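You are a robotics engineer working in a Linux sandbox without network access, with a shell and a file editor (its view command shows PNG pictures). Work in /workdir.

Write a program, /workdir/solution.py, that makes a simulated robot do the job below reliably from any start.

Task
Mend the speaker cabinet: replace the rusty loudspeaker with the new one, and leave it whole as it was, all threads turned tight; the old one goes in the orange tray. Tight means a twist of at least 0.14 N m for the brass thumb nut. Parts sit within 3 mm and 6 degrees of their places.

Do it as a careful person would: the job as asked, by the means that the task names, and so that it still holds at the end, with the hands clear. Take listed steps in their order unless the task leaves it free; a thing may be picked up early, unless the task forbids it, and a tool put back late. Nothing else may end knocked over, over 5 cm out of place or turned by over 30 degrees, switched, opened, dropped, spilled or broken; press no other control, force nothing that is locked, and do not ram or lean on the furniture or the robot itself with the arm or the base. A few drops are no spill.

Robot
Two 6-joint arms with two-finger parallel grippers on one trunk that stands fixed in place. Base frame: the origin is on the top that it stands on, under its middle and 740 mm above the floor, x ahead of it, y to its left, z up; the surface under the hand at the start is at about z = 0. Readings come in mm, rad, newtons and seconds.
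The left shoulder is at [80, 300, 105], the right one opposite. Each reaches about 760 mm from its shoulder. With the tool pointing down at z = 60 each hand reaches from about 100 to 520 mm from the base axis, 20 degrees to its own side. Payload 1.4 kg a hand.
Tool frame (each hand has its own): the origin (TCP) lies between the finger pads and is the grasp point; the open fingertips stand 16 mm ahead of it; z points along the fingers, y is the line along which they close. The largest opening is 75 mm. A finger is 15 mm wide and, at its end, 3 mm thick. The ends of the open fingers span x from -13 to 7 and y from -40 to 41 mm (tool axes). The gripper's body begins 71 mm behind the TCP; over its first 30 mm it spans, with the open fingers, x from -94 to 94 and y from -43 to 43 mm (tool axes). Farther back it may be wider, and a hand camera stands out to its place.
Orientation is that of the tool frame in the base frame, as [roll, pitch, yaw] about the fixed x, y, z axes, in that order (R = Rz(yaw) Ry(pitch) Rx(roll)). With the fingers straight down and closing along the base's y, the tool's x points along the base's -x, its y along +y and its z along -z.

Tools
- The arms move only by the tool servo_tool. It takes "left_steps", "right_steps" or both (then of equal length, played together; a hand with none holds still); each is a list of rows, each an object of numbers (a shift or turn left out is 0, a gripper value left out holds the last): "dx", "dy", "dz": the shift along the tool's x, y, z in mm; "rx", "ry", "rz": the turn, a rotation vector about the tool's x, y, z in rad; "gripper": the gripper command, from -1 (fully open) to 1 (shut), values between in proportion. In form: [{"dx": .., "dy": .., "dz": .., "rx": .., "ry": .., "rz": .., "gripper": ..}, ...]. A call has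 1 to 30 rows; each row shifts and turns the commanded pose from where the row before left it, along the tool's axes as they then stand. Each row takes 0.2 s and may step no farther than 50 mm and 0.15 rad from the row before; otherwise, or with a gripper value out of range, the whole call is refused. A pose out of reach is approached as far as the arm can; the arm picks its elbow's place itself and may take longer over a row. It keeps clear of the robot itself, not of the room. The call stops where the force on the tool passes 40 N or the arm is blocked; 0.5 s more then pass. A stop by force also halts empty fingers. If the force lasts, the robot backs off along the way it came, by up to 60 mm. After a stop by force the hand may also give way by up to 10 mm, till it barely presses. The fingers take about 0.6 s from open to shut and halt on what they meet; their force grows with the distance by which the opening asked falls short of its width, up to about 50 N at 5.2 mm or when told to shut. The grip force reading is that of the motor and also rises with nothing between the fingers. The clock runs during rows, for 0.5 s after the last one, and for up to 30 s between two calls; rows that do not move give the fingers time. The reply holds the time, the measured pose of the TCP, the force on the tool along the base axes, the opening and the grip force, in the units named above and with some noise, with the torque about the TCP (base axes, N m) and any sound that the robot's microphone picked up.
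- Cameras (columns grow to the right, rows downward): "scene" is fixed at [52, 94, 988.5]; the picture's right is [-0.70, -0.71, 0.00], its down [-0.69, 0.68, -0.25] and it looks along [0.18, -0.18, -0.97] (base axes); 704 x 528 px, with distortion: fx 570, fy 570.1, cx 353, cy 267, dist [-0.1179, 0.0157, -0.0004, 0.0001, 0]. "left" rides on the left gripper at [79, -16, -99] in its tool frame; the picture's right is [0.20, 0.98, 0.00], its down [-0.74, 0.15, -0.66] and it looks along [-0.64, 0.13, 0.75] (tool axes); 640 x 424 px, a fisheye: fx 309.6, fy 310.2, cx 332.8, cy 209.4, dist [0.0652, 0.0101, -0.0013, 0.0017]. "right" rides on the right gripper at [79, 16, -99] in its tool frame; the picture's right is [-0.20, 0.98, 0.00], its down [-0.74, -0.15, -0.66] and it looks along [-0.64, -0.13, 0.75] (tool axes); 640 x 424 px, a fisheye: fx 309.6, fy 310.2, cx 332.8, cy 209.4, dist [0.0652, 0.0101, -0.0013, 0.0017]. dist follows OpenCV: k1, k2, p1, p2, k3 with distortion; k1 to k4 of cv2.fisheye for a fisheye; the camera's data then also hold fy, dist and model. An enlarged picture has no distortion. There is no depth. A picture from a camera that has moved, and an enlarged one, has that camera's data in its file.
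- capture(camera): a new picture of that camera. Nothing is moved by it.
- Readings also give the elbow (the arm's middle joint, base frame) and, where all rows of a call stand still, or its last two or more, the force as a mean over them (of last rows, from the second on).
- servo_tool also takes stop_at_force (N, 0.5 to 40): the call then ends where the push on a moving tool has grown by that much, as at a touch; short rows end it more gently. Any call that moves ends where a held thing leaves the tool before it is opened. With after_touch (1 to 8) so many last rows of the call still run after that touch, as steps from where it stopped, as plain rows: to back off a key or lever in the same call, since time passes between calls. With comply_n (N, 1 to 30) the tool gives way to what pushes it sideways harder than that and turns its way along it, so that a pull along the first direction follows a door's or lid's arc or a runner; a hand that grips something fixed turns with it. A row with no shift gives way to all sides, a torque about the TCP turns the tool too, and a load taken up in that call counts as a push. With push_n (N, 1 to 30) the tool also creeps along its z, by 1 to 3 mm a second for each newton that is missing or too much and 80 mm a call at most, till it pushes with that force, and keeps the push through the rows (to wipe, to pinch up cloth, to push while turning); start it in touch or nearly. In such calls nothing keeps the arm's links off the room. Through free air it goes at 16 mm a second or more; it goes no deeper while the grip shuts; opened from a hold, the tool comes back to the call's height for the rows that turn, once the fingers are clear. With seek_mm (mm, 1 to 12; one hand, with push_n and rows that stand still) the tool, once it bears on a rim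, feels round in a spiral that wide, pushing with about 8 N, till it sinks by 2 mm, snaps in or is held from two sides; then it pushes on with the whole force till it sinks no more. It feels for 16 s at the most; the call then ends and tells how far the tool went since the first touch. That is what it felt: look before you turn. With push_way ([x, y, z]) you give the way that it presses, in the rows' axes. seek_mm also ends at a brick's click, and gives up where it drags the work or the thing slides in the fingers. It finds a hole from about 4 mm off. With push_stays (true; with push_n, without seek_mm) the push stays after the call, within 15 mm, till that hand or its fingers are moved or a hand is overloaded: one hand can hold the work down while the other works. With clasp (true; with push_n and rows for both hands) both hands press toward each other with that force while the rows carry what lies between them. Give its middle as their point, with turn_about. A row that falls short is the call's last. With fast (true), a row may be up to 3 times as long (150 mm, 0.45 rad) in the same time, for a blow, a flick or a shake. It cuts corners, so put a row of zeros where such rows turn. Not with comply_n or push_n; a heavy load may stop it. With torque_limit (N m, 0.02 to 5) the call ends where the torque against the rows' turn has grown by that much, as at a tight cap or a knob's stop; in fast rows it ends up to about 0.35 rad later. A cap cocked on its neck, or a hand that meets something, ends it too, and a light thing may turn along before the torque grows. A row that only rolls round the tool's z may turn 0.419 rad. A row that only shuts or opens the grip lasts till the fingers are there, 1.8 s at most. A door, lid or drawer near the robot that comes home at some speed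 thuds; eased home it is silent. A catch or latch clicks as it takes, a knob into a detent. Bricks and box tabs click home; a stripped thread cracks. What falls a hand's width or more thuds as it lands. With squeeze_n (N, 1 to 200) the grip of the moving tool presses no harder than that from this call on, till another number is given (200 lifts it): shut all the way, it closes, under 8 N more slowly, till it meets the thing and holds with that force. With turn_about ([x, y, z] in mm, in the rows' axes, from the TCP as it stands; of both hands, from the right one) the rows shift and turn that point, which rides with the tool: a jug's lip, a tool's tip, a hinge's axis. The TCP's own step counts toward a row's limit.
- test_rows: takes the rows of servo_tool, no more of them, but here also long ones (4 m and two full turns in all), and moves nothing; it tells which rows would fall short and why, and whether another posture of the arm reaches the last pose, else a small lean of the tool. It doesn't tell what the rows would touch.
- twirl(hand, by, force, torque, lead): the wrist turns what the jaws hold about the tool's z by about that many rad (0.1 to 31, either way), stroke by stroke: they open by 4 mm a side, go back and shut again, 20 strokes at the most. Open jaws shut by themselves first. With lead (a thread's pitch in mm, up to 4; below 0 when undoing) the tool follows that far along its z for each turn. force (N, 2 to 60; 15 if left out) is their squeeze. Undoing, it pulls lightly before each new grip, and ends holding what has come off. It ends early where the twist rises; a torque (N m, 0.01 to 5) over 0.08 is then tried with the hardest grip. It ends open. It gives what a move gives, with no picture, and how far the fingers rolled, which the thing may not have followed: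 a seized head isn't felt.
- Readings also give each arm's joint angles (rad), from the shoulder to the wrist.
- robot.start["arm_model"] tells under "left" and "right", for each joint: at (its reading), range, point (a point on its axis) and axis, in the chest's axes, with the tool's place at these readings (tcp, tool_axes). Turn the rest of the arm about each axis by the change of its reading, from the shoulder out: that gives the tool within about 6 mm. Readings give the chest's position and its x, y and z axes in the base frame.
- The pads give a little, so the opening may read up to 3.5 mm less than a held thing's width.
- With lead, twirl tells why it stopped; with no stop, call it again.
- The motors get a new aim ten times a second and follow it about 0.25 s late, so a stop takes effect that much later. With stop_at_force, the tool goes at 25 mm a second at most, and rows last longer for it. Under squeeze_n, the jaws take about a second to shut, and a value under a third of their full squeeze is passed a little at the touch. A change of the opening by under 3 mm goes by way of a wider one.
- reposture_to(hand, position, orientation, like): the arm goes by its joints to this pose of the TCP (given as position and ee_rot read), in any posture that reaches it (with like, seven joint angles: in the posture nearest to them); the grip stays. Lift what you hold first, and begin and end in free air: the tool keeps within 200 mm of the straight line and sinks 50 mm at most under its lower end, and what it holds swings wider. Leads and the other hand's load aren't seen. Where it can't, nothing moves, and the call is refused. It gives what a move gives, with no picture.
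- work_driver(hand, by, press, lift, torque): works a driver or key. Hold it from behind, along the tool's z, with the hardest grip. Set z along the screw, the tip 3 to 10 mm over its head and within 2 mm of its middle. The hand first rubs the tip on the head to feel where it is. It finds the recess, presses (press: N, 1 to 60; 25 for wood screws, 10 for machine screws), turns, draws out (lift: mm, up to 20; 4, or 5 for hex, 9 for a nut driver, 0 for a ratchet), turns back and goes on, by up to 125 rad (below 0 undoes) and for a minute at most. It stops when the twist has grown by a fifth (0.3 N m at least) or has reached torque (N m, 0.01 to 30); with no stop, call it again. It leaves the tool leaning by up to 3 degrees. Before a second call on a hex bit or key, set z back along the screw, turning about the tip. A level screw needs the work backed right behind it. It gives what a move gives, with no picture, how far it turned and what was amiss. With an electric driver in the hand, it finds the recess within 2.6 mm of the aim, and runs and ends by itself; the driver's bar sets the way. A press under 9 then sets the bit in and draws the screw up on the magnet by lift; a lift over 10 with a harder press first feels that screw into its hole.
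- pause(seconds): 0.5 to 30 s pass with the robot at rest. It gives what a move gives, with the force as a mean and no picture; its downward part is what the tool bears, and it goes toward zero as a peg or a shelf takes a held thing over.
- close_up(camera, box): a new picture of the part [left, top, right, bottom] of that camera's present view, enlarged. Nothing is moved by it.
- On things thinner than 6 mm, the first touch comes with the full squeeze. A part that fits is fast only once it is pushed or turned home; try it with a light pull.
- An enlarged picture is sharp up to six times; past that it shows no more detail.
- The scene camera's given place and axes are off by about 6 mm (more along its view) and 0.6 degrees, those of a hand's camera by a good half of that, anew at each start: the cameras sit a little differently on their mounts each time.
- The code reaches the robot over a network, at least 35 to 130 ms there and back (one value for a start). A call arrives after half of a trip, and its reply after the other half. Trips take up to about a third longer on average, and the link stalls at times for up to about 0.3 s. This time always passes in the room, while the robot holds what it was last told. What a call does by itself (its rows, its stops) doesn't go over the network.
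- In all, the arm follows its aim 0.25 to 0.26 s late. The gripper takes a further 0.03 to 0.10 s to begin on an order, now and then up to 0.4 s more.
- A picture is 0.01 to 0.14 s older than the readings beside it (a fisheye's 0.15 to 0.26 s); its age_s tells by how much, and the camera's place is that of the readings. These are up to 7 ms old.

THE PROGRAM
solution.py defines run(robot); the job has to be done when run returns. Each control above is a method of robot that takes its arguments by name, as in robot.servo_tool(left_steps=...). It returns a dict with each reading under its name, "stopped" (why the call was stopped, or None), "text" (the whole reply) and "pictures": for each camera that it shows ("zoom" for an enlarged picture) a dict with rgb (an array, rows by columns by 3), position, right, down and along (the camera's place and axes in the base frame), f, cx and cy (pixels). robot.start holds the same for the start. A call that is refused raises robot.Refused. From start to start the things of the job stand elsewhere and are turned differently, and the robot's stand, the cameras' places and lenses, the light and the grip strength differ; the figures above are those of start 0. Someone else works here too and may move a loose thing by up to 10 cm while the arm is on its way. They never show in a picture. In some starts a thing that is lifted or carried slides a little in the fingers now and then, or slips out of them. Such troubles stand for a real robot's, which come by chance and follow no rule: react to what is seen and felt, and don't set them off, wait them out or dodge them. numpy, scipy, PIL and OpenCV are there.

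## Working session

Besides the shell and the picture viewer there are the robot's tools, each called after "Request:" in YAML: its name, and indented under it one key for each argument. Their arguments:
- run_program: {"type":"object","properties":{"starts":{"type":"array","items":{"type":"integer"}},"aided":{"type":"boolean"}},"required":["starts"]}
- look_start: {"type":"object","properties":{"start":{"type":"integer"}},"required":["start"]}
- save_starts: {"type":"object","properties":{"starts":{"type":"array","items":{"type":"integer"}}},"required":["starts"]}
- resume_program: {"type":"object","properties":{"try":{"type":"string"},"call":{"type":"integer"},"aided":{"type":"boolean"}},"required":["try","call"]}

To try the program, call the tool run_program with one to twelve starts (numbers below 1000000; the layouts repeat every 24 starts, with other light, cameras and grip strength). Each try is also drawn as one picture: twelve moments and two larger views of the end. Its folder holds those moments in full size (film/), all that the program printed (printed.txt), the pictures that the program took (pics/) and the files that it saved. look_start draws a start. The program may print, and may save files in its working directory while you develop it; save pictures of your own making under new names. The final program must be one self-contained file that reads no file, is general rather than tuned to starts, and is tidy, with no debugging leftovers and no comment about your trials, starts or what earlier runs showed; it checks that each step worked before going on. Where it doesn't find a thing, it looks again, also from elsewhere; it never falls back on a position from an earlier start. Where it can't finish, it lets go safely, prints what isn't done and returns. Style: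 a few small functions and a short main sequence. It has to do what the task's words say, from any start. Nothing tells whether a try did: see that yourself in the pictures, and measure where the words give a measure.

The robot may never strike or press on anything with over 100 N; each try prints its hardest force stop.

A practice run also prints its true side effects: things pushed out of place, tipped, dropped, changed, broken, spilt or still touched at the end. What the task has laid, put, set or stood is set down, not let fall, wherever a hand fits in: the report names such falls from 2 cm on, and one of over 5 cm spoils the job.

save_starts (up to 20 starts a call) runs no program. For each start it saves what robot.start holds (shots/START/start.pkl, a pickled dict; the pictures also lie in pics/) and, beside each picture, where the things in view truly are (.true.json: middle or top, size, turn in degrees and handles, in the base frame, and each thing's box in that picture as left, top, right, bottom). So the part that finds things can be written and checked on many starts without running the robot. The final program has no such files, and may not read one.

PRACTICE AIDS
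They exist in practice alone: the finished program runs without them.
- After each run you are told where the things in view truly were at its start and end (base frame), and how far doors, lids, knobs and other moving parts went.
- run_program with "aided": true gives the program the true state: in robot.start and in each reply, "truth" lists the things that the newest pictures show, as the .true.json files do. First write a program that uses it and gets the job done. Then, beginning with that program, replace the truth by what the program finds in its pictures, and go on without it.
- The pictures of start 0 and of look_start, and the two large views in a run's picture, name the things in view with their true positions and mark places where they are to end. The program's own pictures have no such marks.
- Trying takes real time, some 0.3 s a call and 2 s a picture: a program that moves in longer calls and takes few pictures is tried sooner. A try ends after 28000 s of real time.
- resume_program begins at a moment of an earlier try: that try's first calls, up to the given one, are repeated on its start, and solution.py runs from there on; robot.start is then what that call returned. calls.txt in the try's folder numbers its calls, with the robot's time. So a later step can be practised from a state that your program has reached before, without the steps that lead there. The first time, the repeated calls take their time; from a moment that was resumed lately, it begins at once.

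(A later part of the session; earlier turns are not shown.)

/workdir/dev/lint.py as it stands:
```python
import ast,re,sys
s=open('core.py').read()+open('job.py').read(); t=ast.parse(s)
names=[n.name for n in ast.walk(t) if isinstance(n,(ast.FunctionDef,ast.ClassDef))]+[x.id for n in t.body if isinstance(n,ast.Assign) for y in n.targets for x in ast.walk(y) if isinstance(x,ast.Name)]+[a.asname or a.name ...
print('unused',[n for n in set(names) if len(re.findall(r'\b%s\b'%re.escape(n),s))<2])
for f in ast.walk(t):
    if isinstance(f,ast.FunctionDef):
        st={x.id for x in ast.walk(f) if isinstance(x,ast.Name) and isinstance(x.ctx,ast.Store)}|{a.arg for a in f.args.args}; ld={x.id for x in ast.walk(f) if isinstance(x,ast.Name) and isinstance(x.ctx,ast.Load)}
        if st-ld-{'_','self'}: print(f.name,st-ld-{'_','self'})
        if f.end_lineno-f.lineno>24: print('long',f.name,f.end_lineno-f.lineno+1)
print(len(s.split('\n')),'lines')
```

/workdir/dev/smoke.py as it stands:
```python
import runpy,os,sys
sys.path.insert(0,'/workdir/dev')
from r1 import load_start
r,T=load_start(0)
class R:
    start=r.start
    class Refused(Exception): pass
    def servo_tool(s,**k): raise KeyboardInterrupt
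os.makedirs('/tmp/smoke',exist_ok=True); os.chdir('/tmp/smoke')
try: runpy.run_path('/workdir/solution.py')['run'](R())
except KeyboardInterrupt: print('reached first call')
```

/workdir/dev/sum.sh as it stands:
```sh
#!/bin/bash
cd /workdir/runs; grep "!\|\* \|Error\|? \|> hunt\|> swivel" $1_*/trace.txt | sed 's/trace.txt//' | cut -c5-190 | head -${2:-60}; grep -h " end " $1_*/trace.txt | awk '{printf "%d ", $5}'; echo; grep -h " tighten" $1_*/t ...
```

Request:
run_program:
  starts: [160,161,162,163]
  aided: true

```text
start 160: the program ran to its end; ended at 1059 s after 999 calls; force stops 0; side effects: none; picture: runs/040_start160/film.png
truly, at the start (base frame, mm): speaker cabinet middle [211.0, -116.0, 36.0], turned -76.0 degrees; new loudspeaker middle [364.0, -330.0, 19.0], turned -82.0 degrees; clamp bar middle [211.0, -116.0, 53.0], turned -76.0 degrees; brass thumb nut middle [196.0, -57.0, 64.0], turned -76.0 degrees; brass thumb nut middle [225.0, -174.0, 64.0], turned -76.0 degrees; rusty loudspeaker middle [211.0, -116.0, 30.0], turned -76.0 degrees; orange tray top [285.0, 97.0, 4.0], turned -90.0 degrees; purple coil middle [412.0, 300.0, 36.0], turned -80.0 degrees; fuse plug middle [348.0, 300.0, 23.0], turned -90.0 degrees; green coil middle [476.0, 300.0, 36.0], turned -65.0 degrees; black fluted knob middle [412.0, 230.0, 30.0], turned -90.0 degrees; voltage plug middle [348.0, 230.0, 23.0], turned -90.0 degrees; yellow coil middle [476.0, 230.0, 36.0], turned -110.0 degrees; coil block middle [350.0, 265.0, 10.0], turned -90.0 degrees; dial bulb middle [284.0, 300.0, 27.0], turned -90.0 degrees; dial bulb middle [284.0, 230.0, 27.0], turned -90.0 degrees
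truly, at the end (base frame, mm): speaker cabinet middle [212.0, -117.0, 36.0], turned -75.0 degrees; new loudspeaker middle [212.0, -118.0, 30.0], turned -75.0 degrees; clamp bar middle [212.0, -118.0, 53.0], turned -75.0 degrees; brass thumb nut middle [197.0, -59.0, 64.0], turned 88.0 degrees; brass thumb nut middle [227.0, -175.0, 64.0], turned 40.0 degrees; rusty loudspeaker middle [285.0, 96.0, 23.0], turned -90.0 degrees; orange tray top [285.0, 97.0, 4.0], turned -90.0 degrees; purple coil middle [412.0, 300.0, 36.0], turned -80.0 degrees; fuse plug middle [348.0, 300.0, 23.0], turned -90.0 degrees; green coil middle [476.0, 300.0, 36.0], turned -65.0 degrees; black fluted knob middle [412.0, 230.0, 30.0], turned -90.0 degrees; voltage plug middle [348.0, 230.0, 23.0], turned -90.0 degrees; coil block middle [350.0, 265.0, 10.0], turned -90.0 degrees; yellow coil middle [476.0, 230.0, 36.0], turned -110.0 degrees; dial bulb middle [284.0, 300.0, 27.0], turned -90.0 degrees; dial bulb middle [284.0, 230.0, 27.0], turned -90.0 degrees

start 161: the program ran to its end; ended at 1033 s after 920 calls; force stops 0; side effects: none; picture: runs/040_start161/film.png
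truly, at the start (base frame, mm): speaker cabinet middle [315.0, -316.0, 36.0], turned -83.0 degrees; new loudspeaker middle [234.0, -508.0, 19.0], turned -116.0 degrees; clamp bar middle [315.0, -316.0, 53.0], turned -83.0 degrees; brass thumb nut middle [307.0, -257.0, 64.0], turned -83.0 degrees; brass thumb nut middle [323.0, -376.0, 64.0], turned -83.0 degrees; rusty loudspeaker middle [315.0, -316.0, 30.0], turned -83.0 degrees; orange tray top [235.0, -103.0, 4.0], turned -90.0 degrees; loudspeaker leaflet middle [531.0, -363.0, 133.0], turned -93.0 degrees; valve radio chassis middle [250.0, 320.0, 44.0], turned -90.0 degrees; valve chassis leaflet middle [584.0, 320.0, 133.0], turned -90.0 degrees; green coil middle [426.0, 100.0, 36.0], turned -65.0 degrees; purple coil middle [362.0, 100.0, 36.0], turned -80.0 degrees; fuse plug middle [298.0, 100.0, 23.0], turned -90.0 degrees; coil block middle [300.0, 65.0, 10.0], turned -90.0 degrees; yellow coil middle [426.0, 30.0, 36.0], turned -110.0 degrees; orange tray middle [235.0, -103.0, 13.0], turned -90.0 degrees
truly, at the end (base frame, mm): speaker cabinet middle [321.0, -313.0, 36.0], turned -86.0 degrees; new loudspeaker middle [320.0, -313.0, 30.0], turned -86.0 degrees; clamp bar middle [321.0, -312.0, 53.0], turned -85.0 degrees; brass thumb nut middle [316.0, -253.0, 64.0], turned 27.0 degrees; brass thumb nut middle [326.0, -372.0, 64.0], turned 71.0 degrees; rusty loudspeaker middle [235.0, -104.0, 23.0], turned 45.0 degrees; orange tray top [235.0, -103.0, 4.0], turned -90.0 degrees; valve radio chassis middle [250.0, 320.0, 44.0], turned -90.0 degrees; valve chassis leaflet middle [584.0, 320.0, 133.0], turned -90.0 degrees; orange tray middle [235.0, -103.0, 13.0], turned -90.0 degrees; green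 coil middle [426.0, 100.0, 36.0], turned -65.0 degrees; purple coil middle [362.0, 100.0, 36.0], turned -80.0 degrees; fuse plug middle [298.0, 100.0, 23.0], turned -90.0 degrees; dial bulb middle [234.0, 100.0, 27.0], turned -90.0 degrees; coil block middle [300.0, 65.0, 10.0], turned -90.0 degrees; yellow coil middle [426.0, 30.0, 36.0], turned -110.0 degrees

start 162: the program ran to its end; ended at 1095 s after 979 calls; force stops 0; side effects: none; picture: runs/040_start162/film.png
truly, at the start (base frame, mm): speaker cabinet middle [346.0, -202.0, 36.0], turned -102.0 degrees; new loudspeaker middle [201.0, -398.0, 19.0], turned 67.0 degrees; clamp bar middle [346.0, -202.0, 53.0], turned -102.0 degrees; brass thumb nut middle [359.0, -143.0, 64.0], turned -102.0 degrees; brass thumb nut middle [334.0, -261.0, 64.0], turned -102.0 degrees; rusty loudspeaker middle [346.0, -202.0, 30.0], turned -102.0 degrees; orange tray top [285.0, -3.0, 4.0], turned -90.0 degrees; purple coil middle [412.0, 200.0, 36.0], turned -80.0 degrees; fuse plug middle [348.0, 200.0, 23.0], turned -90.0 degrees; green coil middle [476.0, 200.0, 36.0], turned -65.0 degrees; valve radio chassis middle [300.0, 420.0, 44.0], turned -90.0 degrees; dial bulb middle [284.0, 200.0, 27.0], turned -90.0 degrees; coil block middle [350.0, 165.0, 10.0], turned -90.0 degrees; black fluted knob middle [412.0, 130.0, 30.0], turned -90.0 degrees; voltage plug middle [348.0, 130.0, 23.0], turned -90.0 degrees; yellow coil middle [476.0, 130.0, 36.0], turned -110.0 degrees
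truly, at the end (base frame, mm): speaker cabinet middle [347.0, -202.0, 36.0], turned -102.0 degrees; new loudspeaker middle [347.0, -202.0, 30.0], turned 78.0 degrees; clamp bar middle [346.0, -202.0, 53.0], turned -102.0 degrees; brass thumb nut middle [359.0, -143.0, 64.0], turned 99.0 degrees; brass thumb nut middle [334.0, -261.0, 64.0], turned 63.0 degrees; rusty loudspeaker middle [285.0, -4.0, 23.0], turned -135.0 degrees; orange tray top [285.0, -3.0, 4.0], turned -90.0 degrees; purple coil middle [412.0, 200.0, 36.0], turned -80.0 degrees; fuse plug middle [348.0, 200.0, 23.0], turned -90.0 degrees; green coil middle [476.0, 200.0, 36.0], turned -65.0 degrees; valve radio chassis middle [300.0, 420.0, 44.0], turned -90.0 degrees; dial bulb middle [284.0, 200.0, 27.0], turned -90.0 degrees; coil block middle [350.0, 165.0, 10.0], turned -90.0 degrees; black fluted knob middle [412.0, 130.0, 30.0], turned -90.0 degrees; voltage plug middle [348.0, 130.0, 23.0], turned -90.0 degrees; yellow coil middle [476.0, 130.0, 36.0], turned -110.0 degrees
Starting over: the clamp bar isn't where it was

start 163: the program ran to its end; ended at 1139 s after 1002 calls; force stops 0; side effects: none; picture: runs/040_start163/film.png
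truly, at the start (base frame, mm): speaker cabinet middle [273.0, -292.0, 36.0], turned -93.0 degrees; new loudspeaker middle [152.0, -484.0, 19.0], turned -124.0 degrees; clamp bar middle [273.0, -292.0, 53.0], turned -93.0 degrees; brass thumb nut middle [276.0, -232.0, 64.0], turned -93.0 degrees; brass thumb nut middle [269.0, -352.0, 64.0], turned -93.0 degrees; rusty loudspeaker middle [273.0, -292.0, 30.0], turned -93.0 degrees; orange tray top [285.0, -103.0, 4.0], turned -90.0 degrees; valve radio chassis middle [300.0, 320.0, 44.0], turned -90.0 degrees; loudspeaker leaflet middle [534.0, -340.0, 133.0], turned -78.0 degrees; purple coil middle [412.0, 100.0, 36.0], turned -80.0 degrees; fuse plug middle [348.0, 100.0, 23.0], turned -90.0 degrees; green coil middle [476.0, 100.0, 36.0], turned -65.0 degrees; valve chassis leaflet middle [634.0, 320.0, 133.0], turned -90.0 degrees; dial bulb middle [284.0, 100.0, 27.0], turned -90.0 degrees; orange tray middle [285.0, -103.0, 13.0], turned -90.0 degrees; coil block middle [350.0, 65.0, 10.0], turned -90.0 degrees
truly, at the end (base frame, mm): speaker cabinet middle [276.0, -289.0, 36.0], turned -95.0 degrees; new loudspeaker middle [275.0, -290.0, 30.0], turned 25.0 degrees; clamp bar middle [275.0, -290.0, 53.0], turned -95.0 degrees; brass thumb nut middle [281.0, -230.0, 64.0], turned 60.0 degrees; brass thumb nut middle [270.0, -349.0, 64.0], turned 17.0 degrees; rusty loudspeaker middle [286.0, -104.0, 23.0], turned -135.0 degrees; orange tray top [285.0, -103.0, 4.0], turned -90.0 degrees; valve radio chassis middle [300.0, 320.0, 44.0], turned -90.0 degrees; orange tray middle [285.0, -103.0, 13.0], turned -90.0 degrees; purple coil middle [412.0, 100.0, 36.0], turned -80.0 degrees; fuse plug middle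 [348.0, 100.0, 23.0], turned -90.0 degrees; green coil middle [476.0, 100.0, 36.0], turned -65.0 degrees; valve chassis leaflet middle [634.0, 320.0, 133.0], turned -90.0 degrees; dial bulb middle [284.0, 100.0, 27.0], turned -90.0 degrees; coil block middle [350.0, 65.0, 10.0], turned -90.0 degrees; brown fluted knob middle [220.0, 100.0, 30.0], turned -90.0 degrees
Starting over: the sightings of the cabinet disagree
Starting over: the sightings of the cabinet disagree
```

```bash
cd /workdir; dev/sum.sh 040; grep -h RECHECK runs/040_*/trace.txt | cut -c1-220
```

```text
start162/: 596.4  520   ! line_up the clamp bar isn't where it was
start162/: 596.4  520  ! pick the clamp bar isn't where it was
start163/:  27.8   21  ! survey the sightings of the cabinet disagree
start163/:  55.5   42  ! survey the sightings of the cabinet disagree
20 19 20 21 
0.27 0.25 0.31 0.24 0.24 0.27 0.25 0.26 
1031.3  970  RECHECK -60.0 0.20/+0 0.26/+0 0.35/-3 0.45/-5
1052.5  996  RECHECK 60.0 0.20/+0 0.38/-2 0.43/-5
1005.2  891  RECHECK -60.0 0.26/+0 0.34/-4 0.41/-6
1026.7  917  RECHECK 60.0 0.24/+0 0.22/+0 0.27/+0 0.30/+0 0.39/-2
1066.9  952  RECHECK -60.0 0.21/+0 0.48/-2 0.48/-5
1088.8  976  RECHECK 60.0 0.17/+0 0.28/+0 0.24/+0 0.35/-2 0.39/-4
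1110.2  973  RECHECK -60.0 0.40/+0 0.36/-3 0.45/-5
1131.7  999  RECHECK 60.0 0.25/+0 0.43/-2 0.52/-5
```

```bash
cd /workdir/runs; head -42 040_start163/trace.txt | cut -c1-260; grep -h "< calibrate" 03[0-9]_*/trace.txt 040*/trace.txt | sed 's/.*miss //' | awk '{printf "%s ", $1}' | tr ' ' '\n' | sort -n | awk '{printf "%s ", $1}'
```

```text
   0.0    0  ===== survey
   0.0    0  > survey
   2.4    1   < travel [ 250.  -330.   160.   157.1] = None [-1.9  0.1  0.7] 
   4.9    4   < travel [ 200.  -230.   165.  -151.4] = None [ 0.6 -1.7 -0.6] 
   7.1    7   < travel [ 290.  -250.   155.  -174.3] = None [ 0.7 -0.1  0.3] 
  10.4   10   < travel [ 237.4 -331.1  150.   159.5] = None [ 0.38  1.9  -0.7 ] 0.95
  13.1   12   < travel [ 237.4 -251.1  155.  -160.4] = None [ 0.48 -1.   -1.  ] 0.89
  15.6   14   < travel [ 267.4 -261.1  115.  -131.8] = None [ 0.58 -1.4   1.1 ] 0.89
  18.7   16   < travel [ 267.4 -311.1  115.   -97.4] = None [-2.32  0.    0.4 ] 0.68
  24.2   18   < travel [ 267.4 -291.1  115.   119.4] = None [0.18 0.2  1.1 ] 0.87
  27.8   20   < travel [ 287.4 -321.1  110.  -177.6] = None [ 1.78  0.6  -0.3 ] 0.87
  27.8   21   < calibrate  [ 269.2 -291.4    1.2  -92.1] =  [ 0.01  0.8  -0.67 -1.18 -0.01  1.27] [-6.35 -0.95 -3.97] [ 273.6 -292.7    0.   -93.5] miss 7.33 mount [ 6.76 -3.06  0.84] [0.85, 0.87, 0.84, 0.84, 0.86, 0.79, 0.85, 0.86, 0.84]
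  27.8   21  ! survey the sightings of the cabinet disagree
  27.8   21  > survey
  30.2   22   < travel [ 250.  -330.   160.   157.1] = None [-1.58  0.72  1.59] 
  32.8   25   < travel [ 200.  -230.   165.  -151.4] = None [-1.57  0.93 -1.32] 
  34.9   28   < travel [ 290.  -250.   155.  -174.3] = None [ 2.75 -2.33 -1.85] 
  38.2   31   < travel [ 243.  -334.1  150.   158.6] = None [-0.29  1.98  2.66] 0.96
  40.9   33   < travel [ 243.  -254.1  155.  -161.3] = None [-0.5  -1.57 -0.32] 0.89
  43.3   35   < travel [ 273.  -264.1  115.  -132.6] = None [ 0.16 -1.14 -1.02] 0.89
  46.4   37   < travel [ 273.  -314.1  115.   -98.3] = None [-0.34 -0.67  0.8 ] 0.85
  52.0   39   < travel [ 273.  -294.1  115.   118.5] = None [-0.65  2.4  -0.81] 0.87
  55.5   41   < travel [ 293.  -324.1  110.  -178.5] = None [ 0.66 -1.05  0.01] 0.88
  55.5   42   < calibrate  [ 275.2 -292.9   -2.   -91.8] =  [ 0.04 -0.75 -0.42 -0.8   0.22  0.91] [-4.28  0.2  -2.59] [ 273.9 -292.6    0.   -93.1] miss 8.10 mount [ 6.51 -3.11  0.63] [0.67, 0.66, 0.67, 0.67, 0.67, 0.67, 0.67, 0.67, 0.67]
  55.5   42  ! survey the sightings of the cabinet disagree
  55.5   42  > survey
  57.6   43   < travel [ 250. -310.  160.  180.] = None [0.27 0.9  1.18] 
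  60.1   46   < travel [ 200.  -210.   165.  -128.4] = None [-2.13 -2.37 -1.6 ] 
  62.2   49   < travel [ 290.  -230.   155.  -151.4] = None [ 1.48  2.19 -0.59] 
  66.1   52   < travel [ 243.4 -332.1  150.   159.2] = None [-1.64 -2.64  0.7 ] 0.99
  68.7   54   < travel [ 243.4 -252.1  155.  -160.7] = None [ 2.08 -0.11  0.82] 0.89
  71.2   56   < travel [ 273.4 -262.1  115.  -132.1] = None [-0.98  0.59  0.85] 0.89
  74.3   58   < travel [ 273.4 -312.1  115.   -97.7] = None [-1.05  0.18 -0.27] 0.85
  79.8   60   < travel [ 273.4 -292.1  115.   119.1] = None [-0.29 -0.3   0.09] 0.87
  83.4   62   < travel [ 293.4 -322.1  110.  -177.9] = None [ 1.81 -0.19 -0.54] 0.88
  83.4   63   < calibrate  [ 273.8 -292.     1.4  -92.9] =  [-0.   -0.05 -0.98 -0.14 -0.11  0.63] [-4.05 -0.61 -7.04] [ 273.  -291.8    0.   -92.8] miss 0.74 mount [ 6.46 -3.17  0.57] [0.81, 0.81, 0.81, 0.81, 0.81, 0.81, 0.81, 0.81, 0.81]
  83.4   63   > find new
  87.5   66    < travel [ 271.8 -389.4  150.   157.1] = None [-0.44  1.07  1.79] 
  87.5   67    < spot cabinet  =  [0.9, 0.9] [ 273.  -292.2   -0.3  -92.8] true [273.0, -292.0, 36.0] -93.0 tilt 0
  87.5   67    < spot new  260 =  [0.12, 0.08, 0.81, 0.49] [ 153.  -484.4    0.3  -26.9] true [152.0, -484.0, 19.0] -124.0 tilt 0
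  91.1   68    < travel [ 153.  -484.4  115.    70.9] = None [ 0.28 -1.62 -1.86] 
  91.1   69    < spot new  150 =  [0.84, 0.85] [ 152.2 -485.4    0.9   -2.8] true [152.0, -484.0, 19.0] -124.0 tilt 0
0.36 0.47 0.48 0.58 0.63 0.66 0.67 0.68 0.70 0.71 0.72 0.72 0.73 0.74 0.74 0.75 0.77 0.78 0.78 0.79 0.79 0.79 0.80 0.81 0.81 0.81 0.84 0.84 0.86 0.87 0.87 0.88 0.88 0.89 0.92 0.92 0.93 0.94 0.95 0.95 0.96 0.97 0.97 0.97 0.98 0.99 1.00 1.03 1.03 1.04 1.04 1.05 1.10 1.10 1.11 1.11 1.14 1.14 1.15 1.15 1.15 1.22 1.25 1.28 1.31 1.31 1.32 1.39 1.49 1.53 1.55 1.65 1.66 1.77 1.88 1.91 7.33 8.10 9.09 10.32 
```

```bash
cd /workdir/dev; ./mk core.py job.py; python3 smoke.py; python3 lint.py; grep -n "#" ../solution.py | cut -c1-150; grep -n "print\|open(\|truth\|pickle" ../solution.py; sed -n '/^# -* the thumb nuts/,$p' ../solution.py
```

```text
reached first call
unused []
finger_outline {'eye'}
long fit 26
long candidates 27
1440 lines
19:TIP = 14.5      # how far the fingertips stand ahead of the TCP
20:# In the hand's frame: the camera as it is meant to sit, and points that span the gripper's body.
25:BRIGHT, RED, BRASS, BLUE, EITHER = range(5)     # colour channels; EITHER stands for an edge of any kind
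26:ANY_COLOUR = np.float32([1, 0.6, 0, 0.6])       # the channels' weights in such an edge
27:CELL = 4.0                                      # the grid of the table's map
39:# ---------------------------------------------------------------- poses
113:# ---------------------------------------------------------------- outlines
114:# An outline has one row per sample: point, tangent, and the colour channel that rises to the tangent's left.
243:# ---------------------------------------------------------------- pictures
404:# ---------------------------------------------------------------- the arm
571:# ---------------------------------------------------------------- things
577:    half: tuple             # its footprint is a box of these half sides,
578:    radius: float           # widened all round by this
580:    blocks: list            # what the hand must miss: x, y, half sides, radius and top of each prism
581:    cell: float             # the grid on which it is searched for
582:    sure: float             # the fit score at which it counts as seen
583:    contact: float = 0      # the pads take it at this height,
584:    depth: float = 0        # this far ahead of the TCP
587:    astray: bool = False    # it may lie askew, and at any height
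658:    base: Thing             # what the place belongs to; None for the table
659:    poses: list             # equally good poses in the base's frame
660:    entry: float            # the height over them at which a thing is still clear
661:    aim: float              # how well it must be lined up there
662:    within: float           # how near it must end
676:FLOOR, BAR_SEAT, NUT_SEAT, THREAD_END, TRAY_FLOOR = 12.1, 49.3, 58.2, 63.2, 4.0     # heights over the table
677:STUDS = (-60.0, 60.0)       # along the cabinet, from its middle
678:CLEAR = 84.0                # the height above which nothing is in the way
679:PLAY = 12.0                 # how much wider than a thing the fingers open
685:MIDDLE = np.array([250.0, -250.0])      # of the right arm's reach
687:FINGER_BOX = (220, 120, 460, 300)       # where the fingertips show in the hand's picture
688:ROUGH = (15, 15, 15, 0.06, 0.06, 0.08)  # the doubt in a pose seen before the arm's errors are known
689:# Stands of the hand as place, yaw and lean: across the table, and round the cabinet.
695:# ---------------------------------------------------------------- looking about
1049:# ---------------------------------------------------------------- handling
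1280:# ---------------------------------------------------------------- the thumb nuts
1282:PITCH = 0.8     # of the studs' thread
1283:SWEEP = 1.4     # a stroke of the wrist goes this far to either side
1284:HOLD = 19.0     # the TCP's height over the foot of a nut that it turns
1285:TIGHT = 0.14    # the least twist, in N m, that a tight nut bears
1391:# ---------------------------------------------------------------- the job
577:    half: tuple             # its footprint is a box of these half sides,
1402:            print("Starting over:", upset)
1438:        print("Stopped: %s. Not done: %s." % (trouble, "; ".join(step[0] for step in steps)))
# ---------------------------------------------------------------- the thumb nuts

PITCH = 0.8     # of the studs' thread
SWEEP = 1.4     # a stroke of the wrist goes this far to either side
HOLD = 19.0     # the TCP's height over the foot of a nut that it turns
TIGHT = 0.14    # the least twist, in N m, that a tight nut bears


def on_stud(bench, x, height, angle):
    """The hand's pose, in the cabinet's frame, for a nut at this height; `angle` counts from the arm's bearing."""
    frame = bench.cabinet.pose
    bearing = bench.arm.bearing(apply(frame, (x, 0, 0))) - yaw_of(frame)
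    return hanging((x, 0, max(height, NUT_SEAT - 1) + HOLD), bearing + angle)


def nut_height(bench, nut, x):
    """See the cabinet and the nut on its stud; returns how high the nut stands."""
    view = bench.view()
    if not bench.spot(bench.cabinet, view):
        raise Upset("the cabinet isn't where it was")
    frame = bench.cabinet.pose
    guess = frame @ flat((x, 0, (inverse(frame) @ nut.pose)[2, 3]))
    found, score = fit([view], guess, nut_outline, [0.6, 0.6, 3, 0.003, 0.003, 1e-4], 9)
    if score < nut.sure - 0.1:
        raise Upset("the thumb nut doesn't show on its stud")
    nut.pose = found
    return (inverse(frame) @ found)[2, 3]


def take_nut(bench, nut, x, angle, squeeze):
    """Swing the open hand round to an angle, well above the bar, and grip the nut there; returns the nut's height."""
    arm, cabinet = bench.arm, bench.cabinet
    height = (inverse(cabinet.pose) @ nut.pose)[2, 3]
    arm.grip(34)
    if np.linalg.norm(gap(arm.hand(), raised(nut.pose, HOLD))[:3]) > 9:
        bench.travel(cabinet.pose @ on_stud(bench, x, height, angle))
        line_up(bench, cabinet, on_stud(bench, x, height + 22, angle), 1.5)
    target = cabinet.frame() @ on_stud(bench, x, height + 4, angle)
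    start = raised(arm.hand(), max(gap(arm.hand(), target)[2], 0))
    arm.follow([start] + arm.arc(start, target, 8, 0.35), fast=True)
    height = nut_height(bench, nut, x)
    if apart(arm.hand(), nut.pose) > 8:
        raise Upset("the hand has strayed from the thumb nut")
    for _ in range(4):
        target = cabinet.frame() @ on_stud(bench, x, height, angle)
        if np.linalg.norm(gap(arm.hand(), target)[:3] * (1, 1, 0.6)) < 0.9:
            break
        arm.move(target)
    close_on(arm, nut, nut.width, squeeze)
    return height


def stroke(bench, x, start, end, rise, **options):
    arm, frame = bench.arm, bench.cabinet.frame()
    height = (inverse(frame) @ arm.hand())[2, 3] - HOLD
    way = arm.arc(frame @ on_stud(bench, x, height, start), frame @ on_stud(bench, x, height + rise, end), 8, 0.28)
    return arm.follow(way, fast=True, **options)


def unscrew(bench, nut, x):
    """Turn a nut up to the thread's end, and some strokes more."""
    for count in range(max(round((THREAD_END - nut.pose[2, 3]) / PITCH * np.pi / SWEEP) + 3, 6)):
        take_nut(bench, nut, x, -SWEEP, 50 if count % 4 == 0 else 30)
        stroke(bench, x, -SWEEP, SWEEP, 2.5)
    bench.arm.grip(34)


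def tighten(bench, nut, x, drag):
    """Turn on slowly, reading the twist; returns the most that the nut bore beyond the wrist's own drag."""
    arm, twists = bench.arm, [0, 0]
    take_nut(bench, nut, x, SWEEP, 50)
    frame = bench.cabinet.frame()
    height = (inverse(frame) @ arm.hand())[2, 3] - HOLD
    for angle in SWEEP - 0.05 * np.arange(1, 26):
        arm.move(frame @ on_stud(bench, x, height, angle))
        twists.append(arm.twist() - drag)
        if np.mean(twists[-3:]) > TIGHT + 0.1:
            break
    return np.convolve(twists, np.ones(3) / 3).max()


def screw_down(bench, nut, x):
    heights, drags = [], [0.07]
    while len(heights) < 13 or len(heights) < 30 and np.mean(heights[-3:]) < np.mean(heights[:3]) - 1.2:
        heights.append(take_nut(bench, nut, x, SWEEP, 30))
        if not stroke(bench, x, SWEEP, -SWEEP, -1.5, torque_limit=0.12):
            drags.append(bench.arm.twist())
        elif heights[-1] < NUT_SEAT + 2.5 or len(heights) > 13:
            if tighten(bench, nut, x, np.median(drags)) > TIGHT + 0.05:
                return bench.arm.grip(34)
    park(bench, nut)
    raise Upset("a thumb nut doesn't run down its thread")


def stud(bench, x):
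    return Place(bench.cabinet, turned((x, 0, THREAD_END), 8), entry=10.5, aim=0.5, within=4)


def take_off(bench, nut, x):
    if bench.held is not nut:
        bench.find(nut)
        if arrived(nut, stud(bench, x)):
            unscrew(bench, nut, x)
    park(bench, nut)


def put_on(bench, nut, x):
    bring(bench, nut, stud(bench, x))
    screw_down(bench, nut, x)


# ---------------------------------------------------------------- the job

def persist(bench, step, *args):
    """Do a step, beginning it again after each upset, with the wrist turned another way."""
    for attempt, side in enumerate((0, 0, 0.8, -0.8, 0.4, -0.4, 1.2, -1.2, 0, 0.8, -0.8, 0)):
        bench.side = side
        try:
            if bench.held and attempt % 3 == 0:
                park(bench, bench.held)
            return step(bench, *args)
        except Upset as upset:
            print("Starting over:", upset)
    raise Trouble("it failed again and again")


def withdraw(bench):
    """Set down what is still held, on a free place or else straight below, and take the hand away."""
    arm = bench.arm
    with suppress(Trouble, arm.robot.Refused):
        if bench.held:
            put(bench, bench.parking(bench.held))
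    with suppress(Trouble, arm.robot.Refused):
        if bench.held:
            lower(bench, raised(arm.hand(), -bench.held.lowest(arm.hand() @ bench.hold)))
            let_go(bench)
        arm.grip(arm.opening() + PLAY)
        bench.travel(REST)


def run(robot):
    bench = Bench(robot)
    nuts = list(zip(bench.nuts, STUDS))
    in_tray = Place(bench.tray, turned(TRAY_FLOOR * UP, 8), entry=10, aim=2.5, within=14)
    in_seat = Place(bench.cabinet, turned(FLOOR * UP, 6), entry=9, aim=0.8, within=2.5)
    on_studs = Place(bench.cabinet, turned(BAR_SEAT * UP, 1), entry=24.5, aim=0.6, within=2.5)
    steps = [("look the table over", Bench.survey),
             *[("take off a thumb nut", take_off, *pair) for pair in nuts],
             ("take off the clamp bar", park, bench.bar),
             ("put the rusty loudspeaker in the tray", bring, bench.rusty, in_tray),
             ("seat the new loudspeaker", bring, bench.new, in_seat),
             ("put the clamp bar on", bring, bench.bar, on_studs),
             *[("screw a thumb nut tight", put_on, *pair) for pair in nuts]]
    try:
        while steps:
            persist(bench, *steps[0][1:])
            steps.pop(0)
    except Exception as trouble:
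        print("Stopped: %s. Not done: %s." % (trouble, "; ".join(step[0] for step in steps)))
    withdraw(bench)
```

```bash
cd /workdir; wc -l solution.py; grep -n "hook\|truth\|open(" solution.py | head; python3 -c "import ast;ast.parse(open('solution.py').read());print('ok')"; ls
```

```text
1439 solution.py
ok
__pycache__
dev
pics
runs
shots
solution.py
start0
v
```

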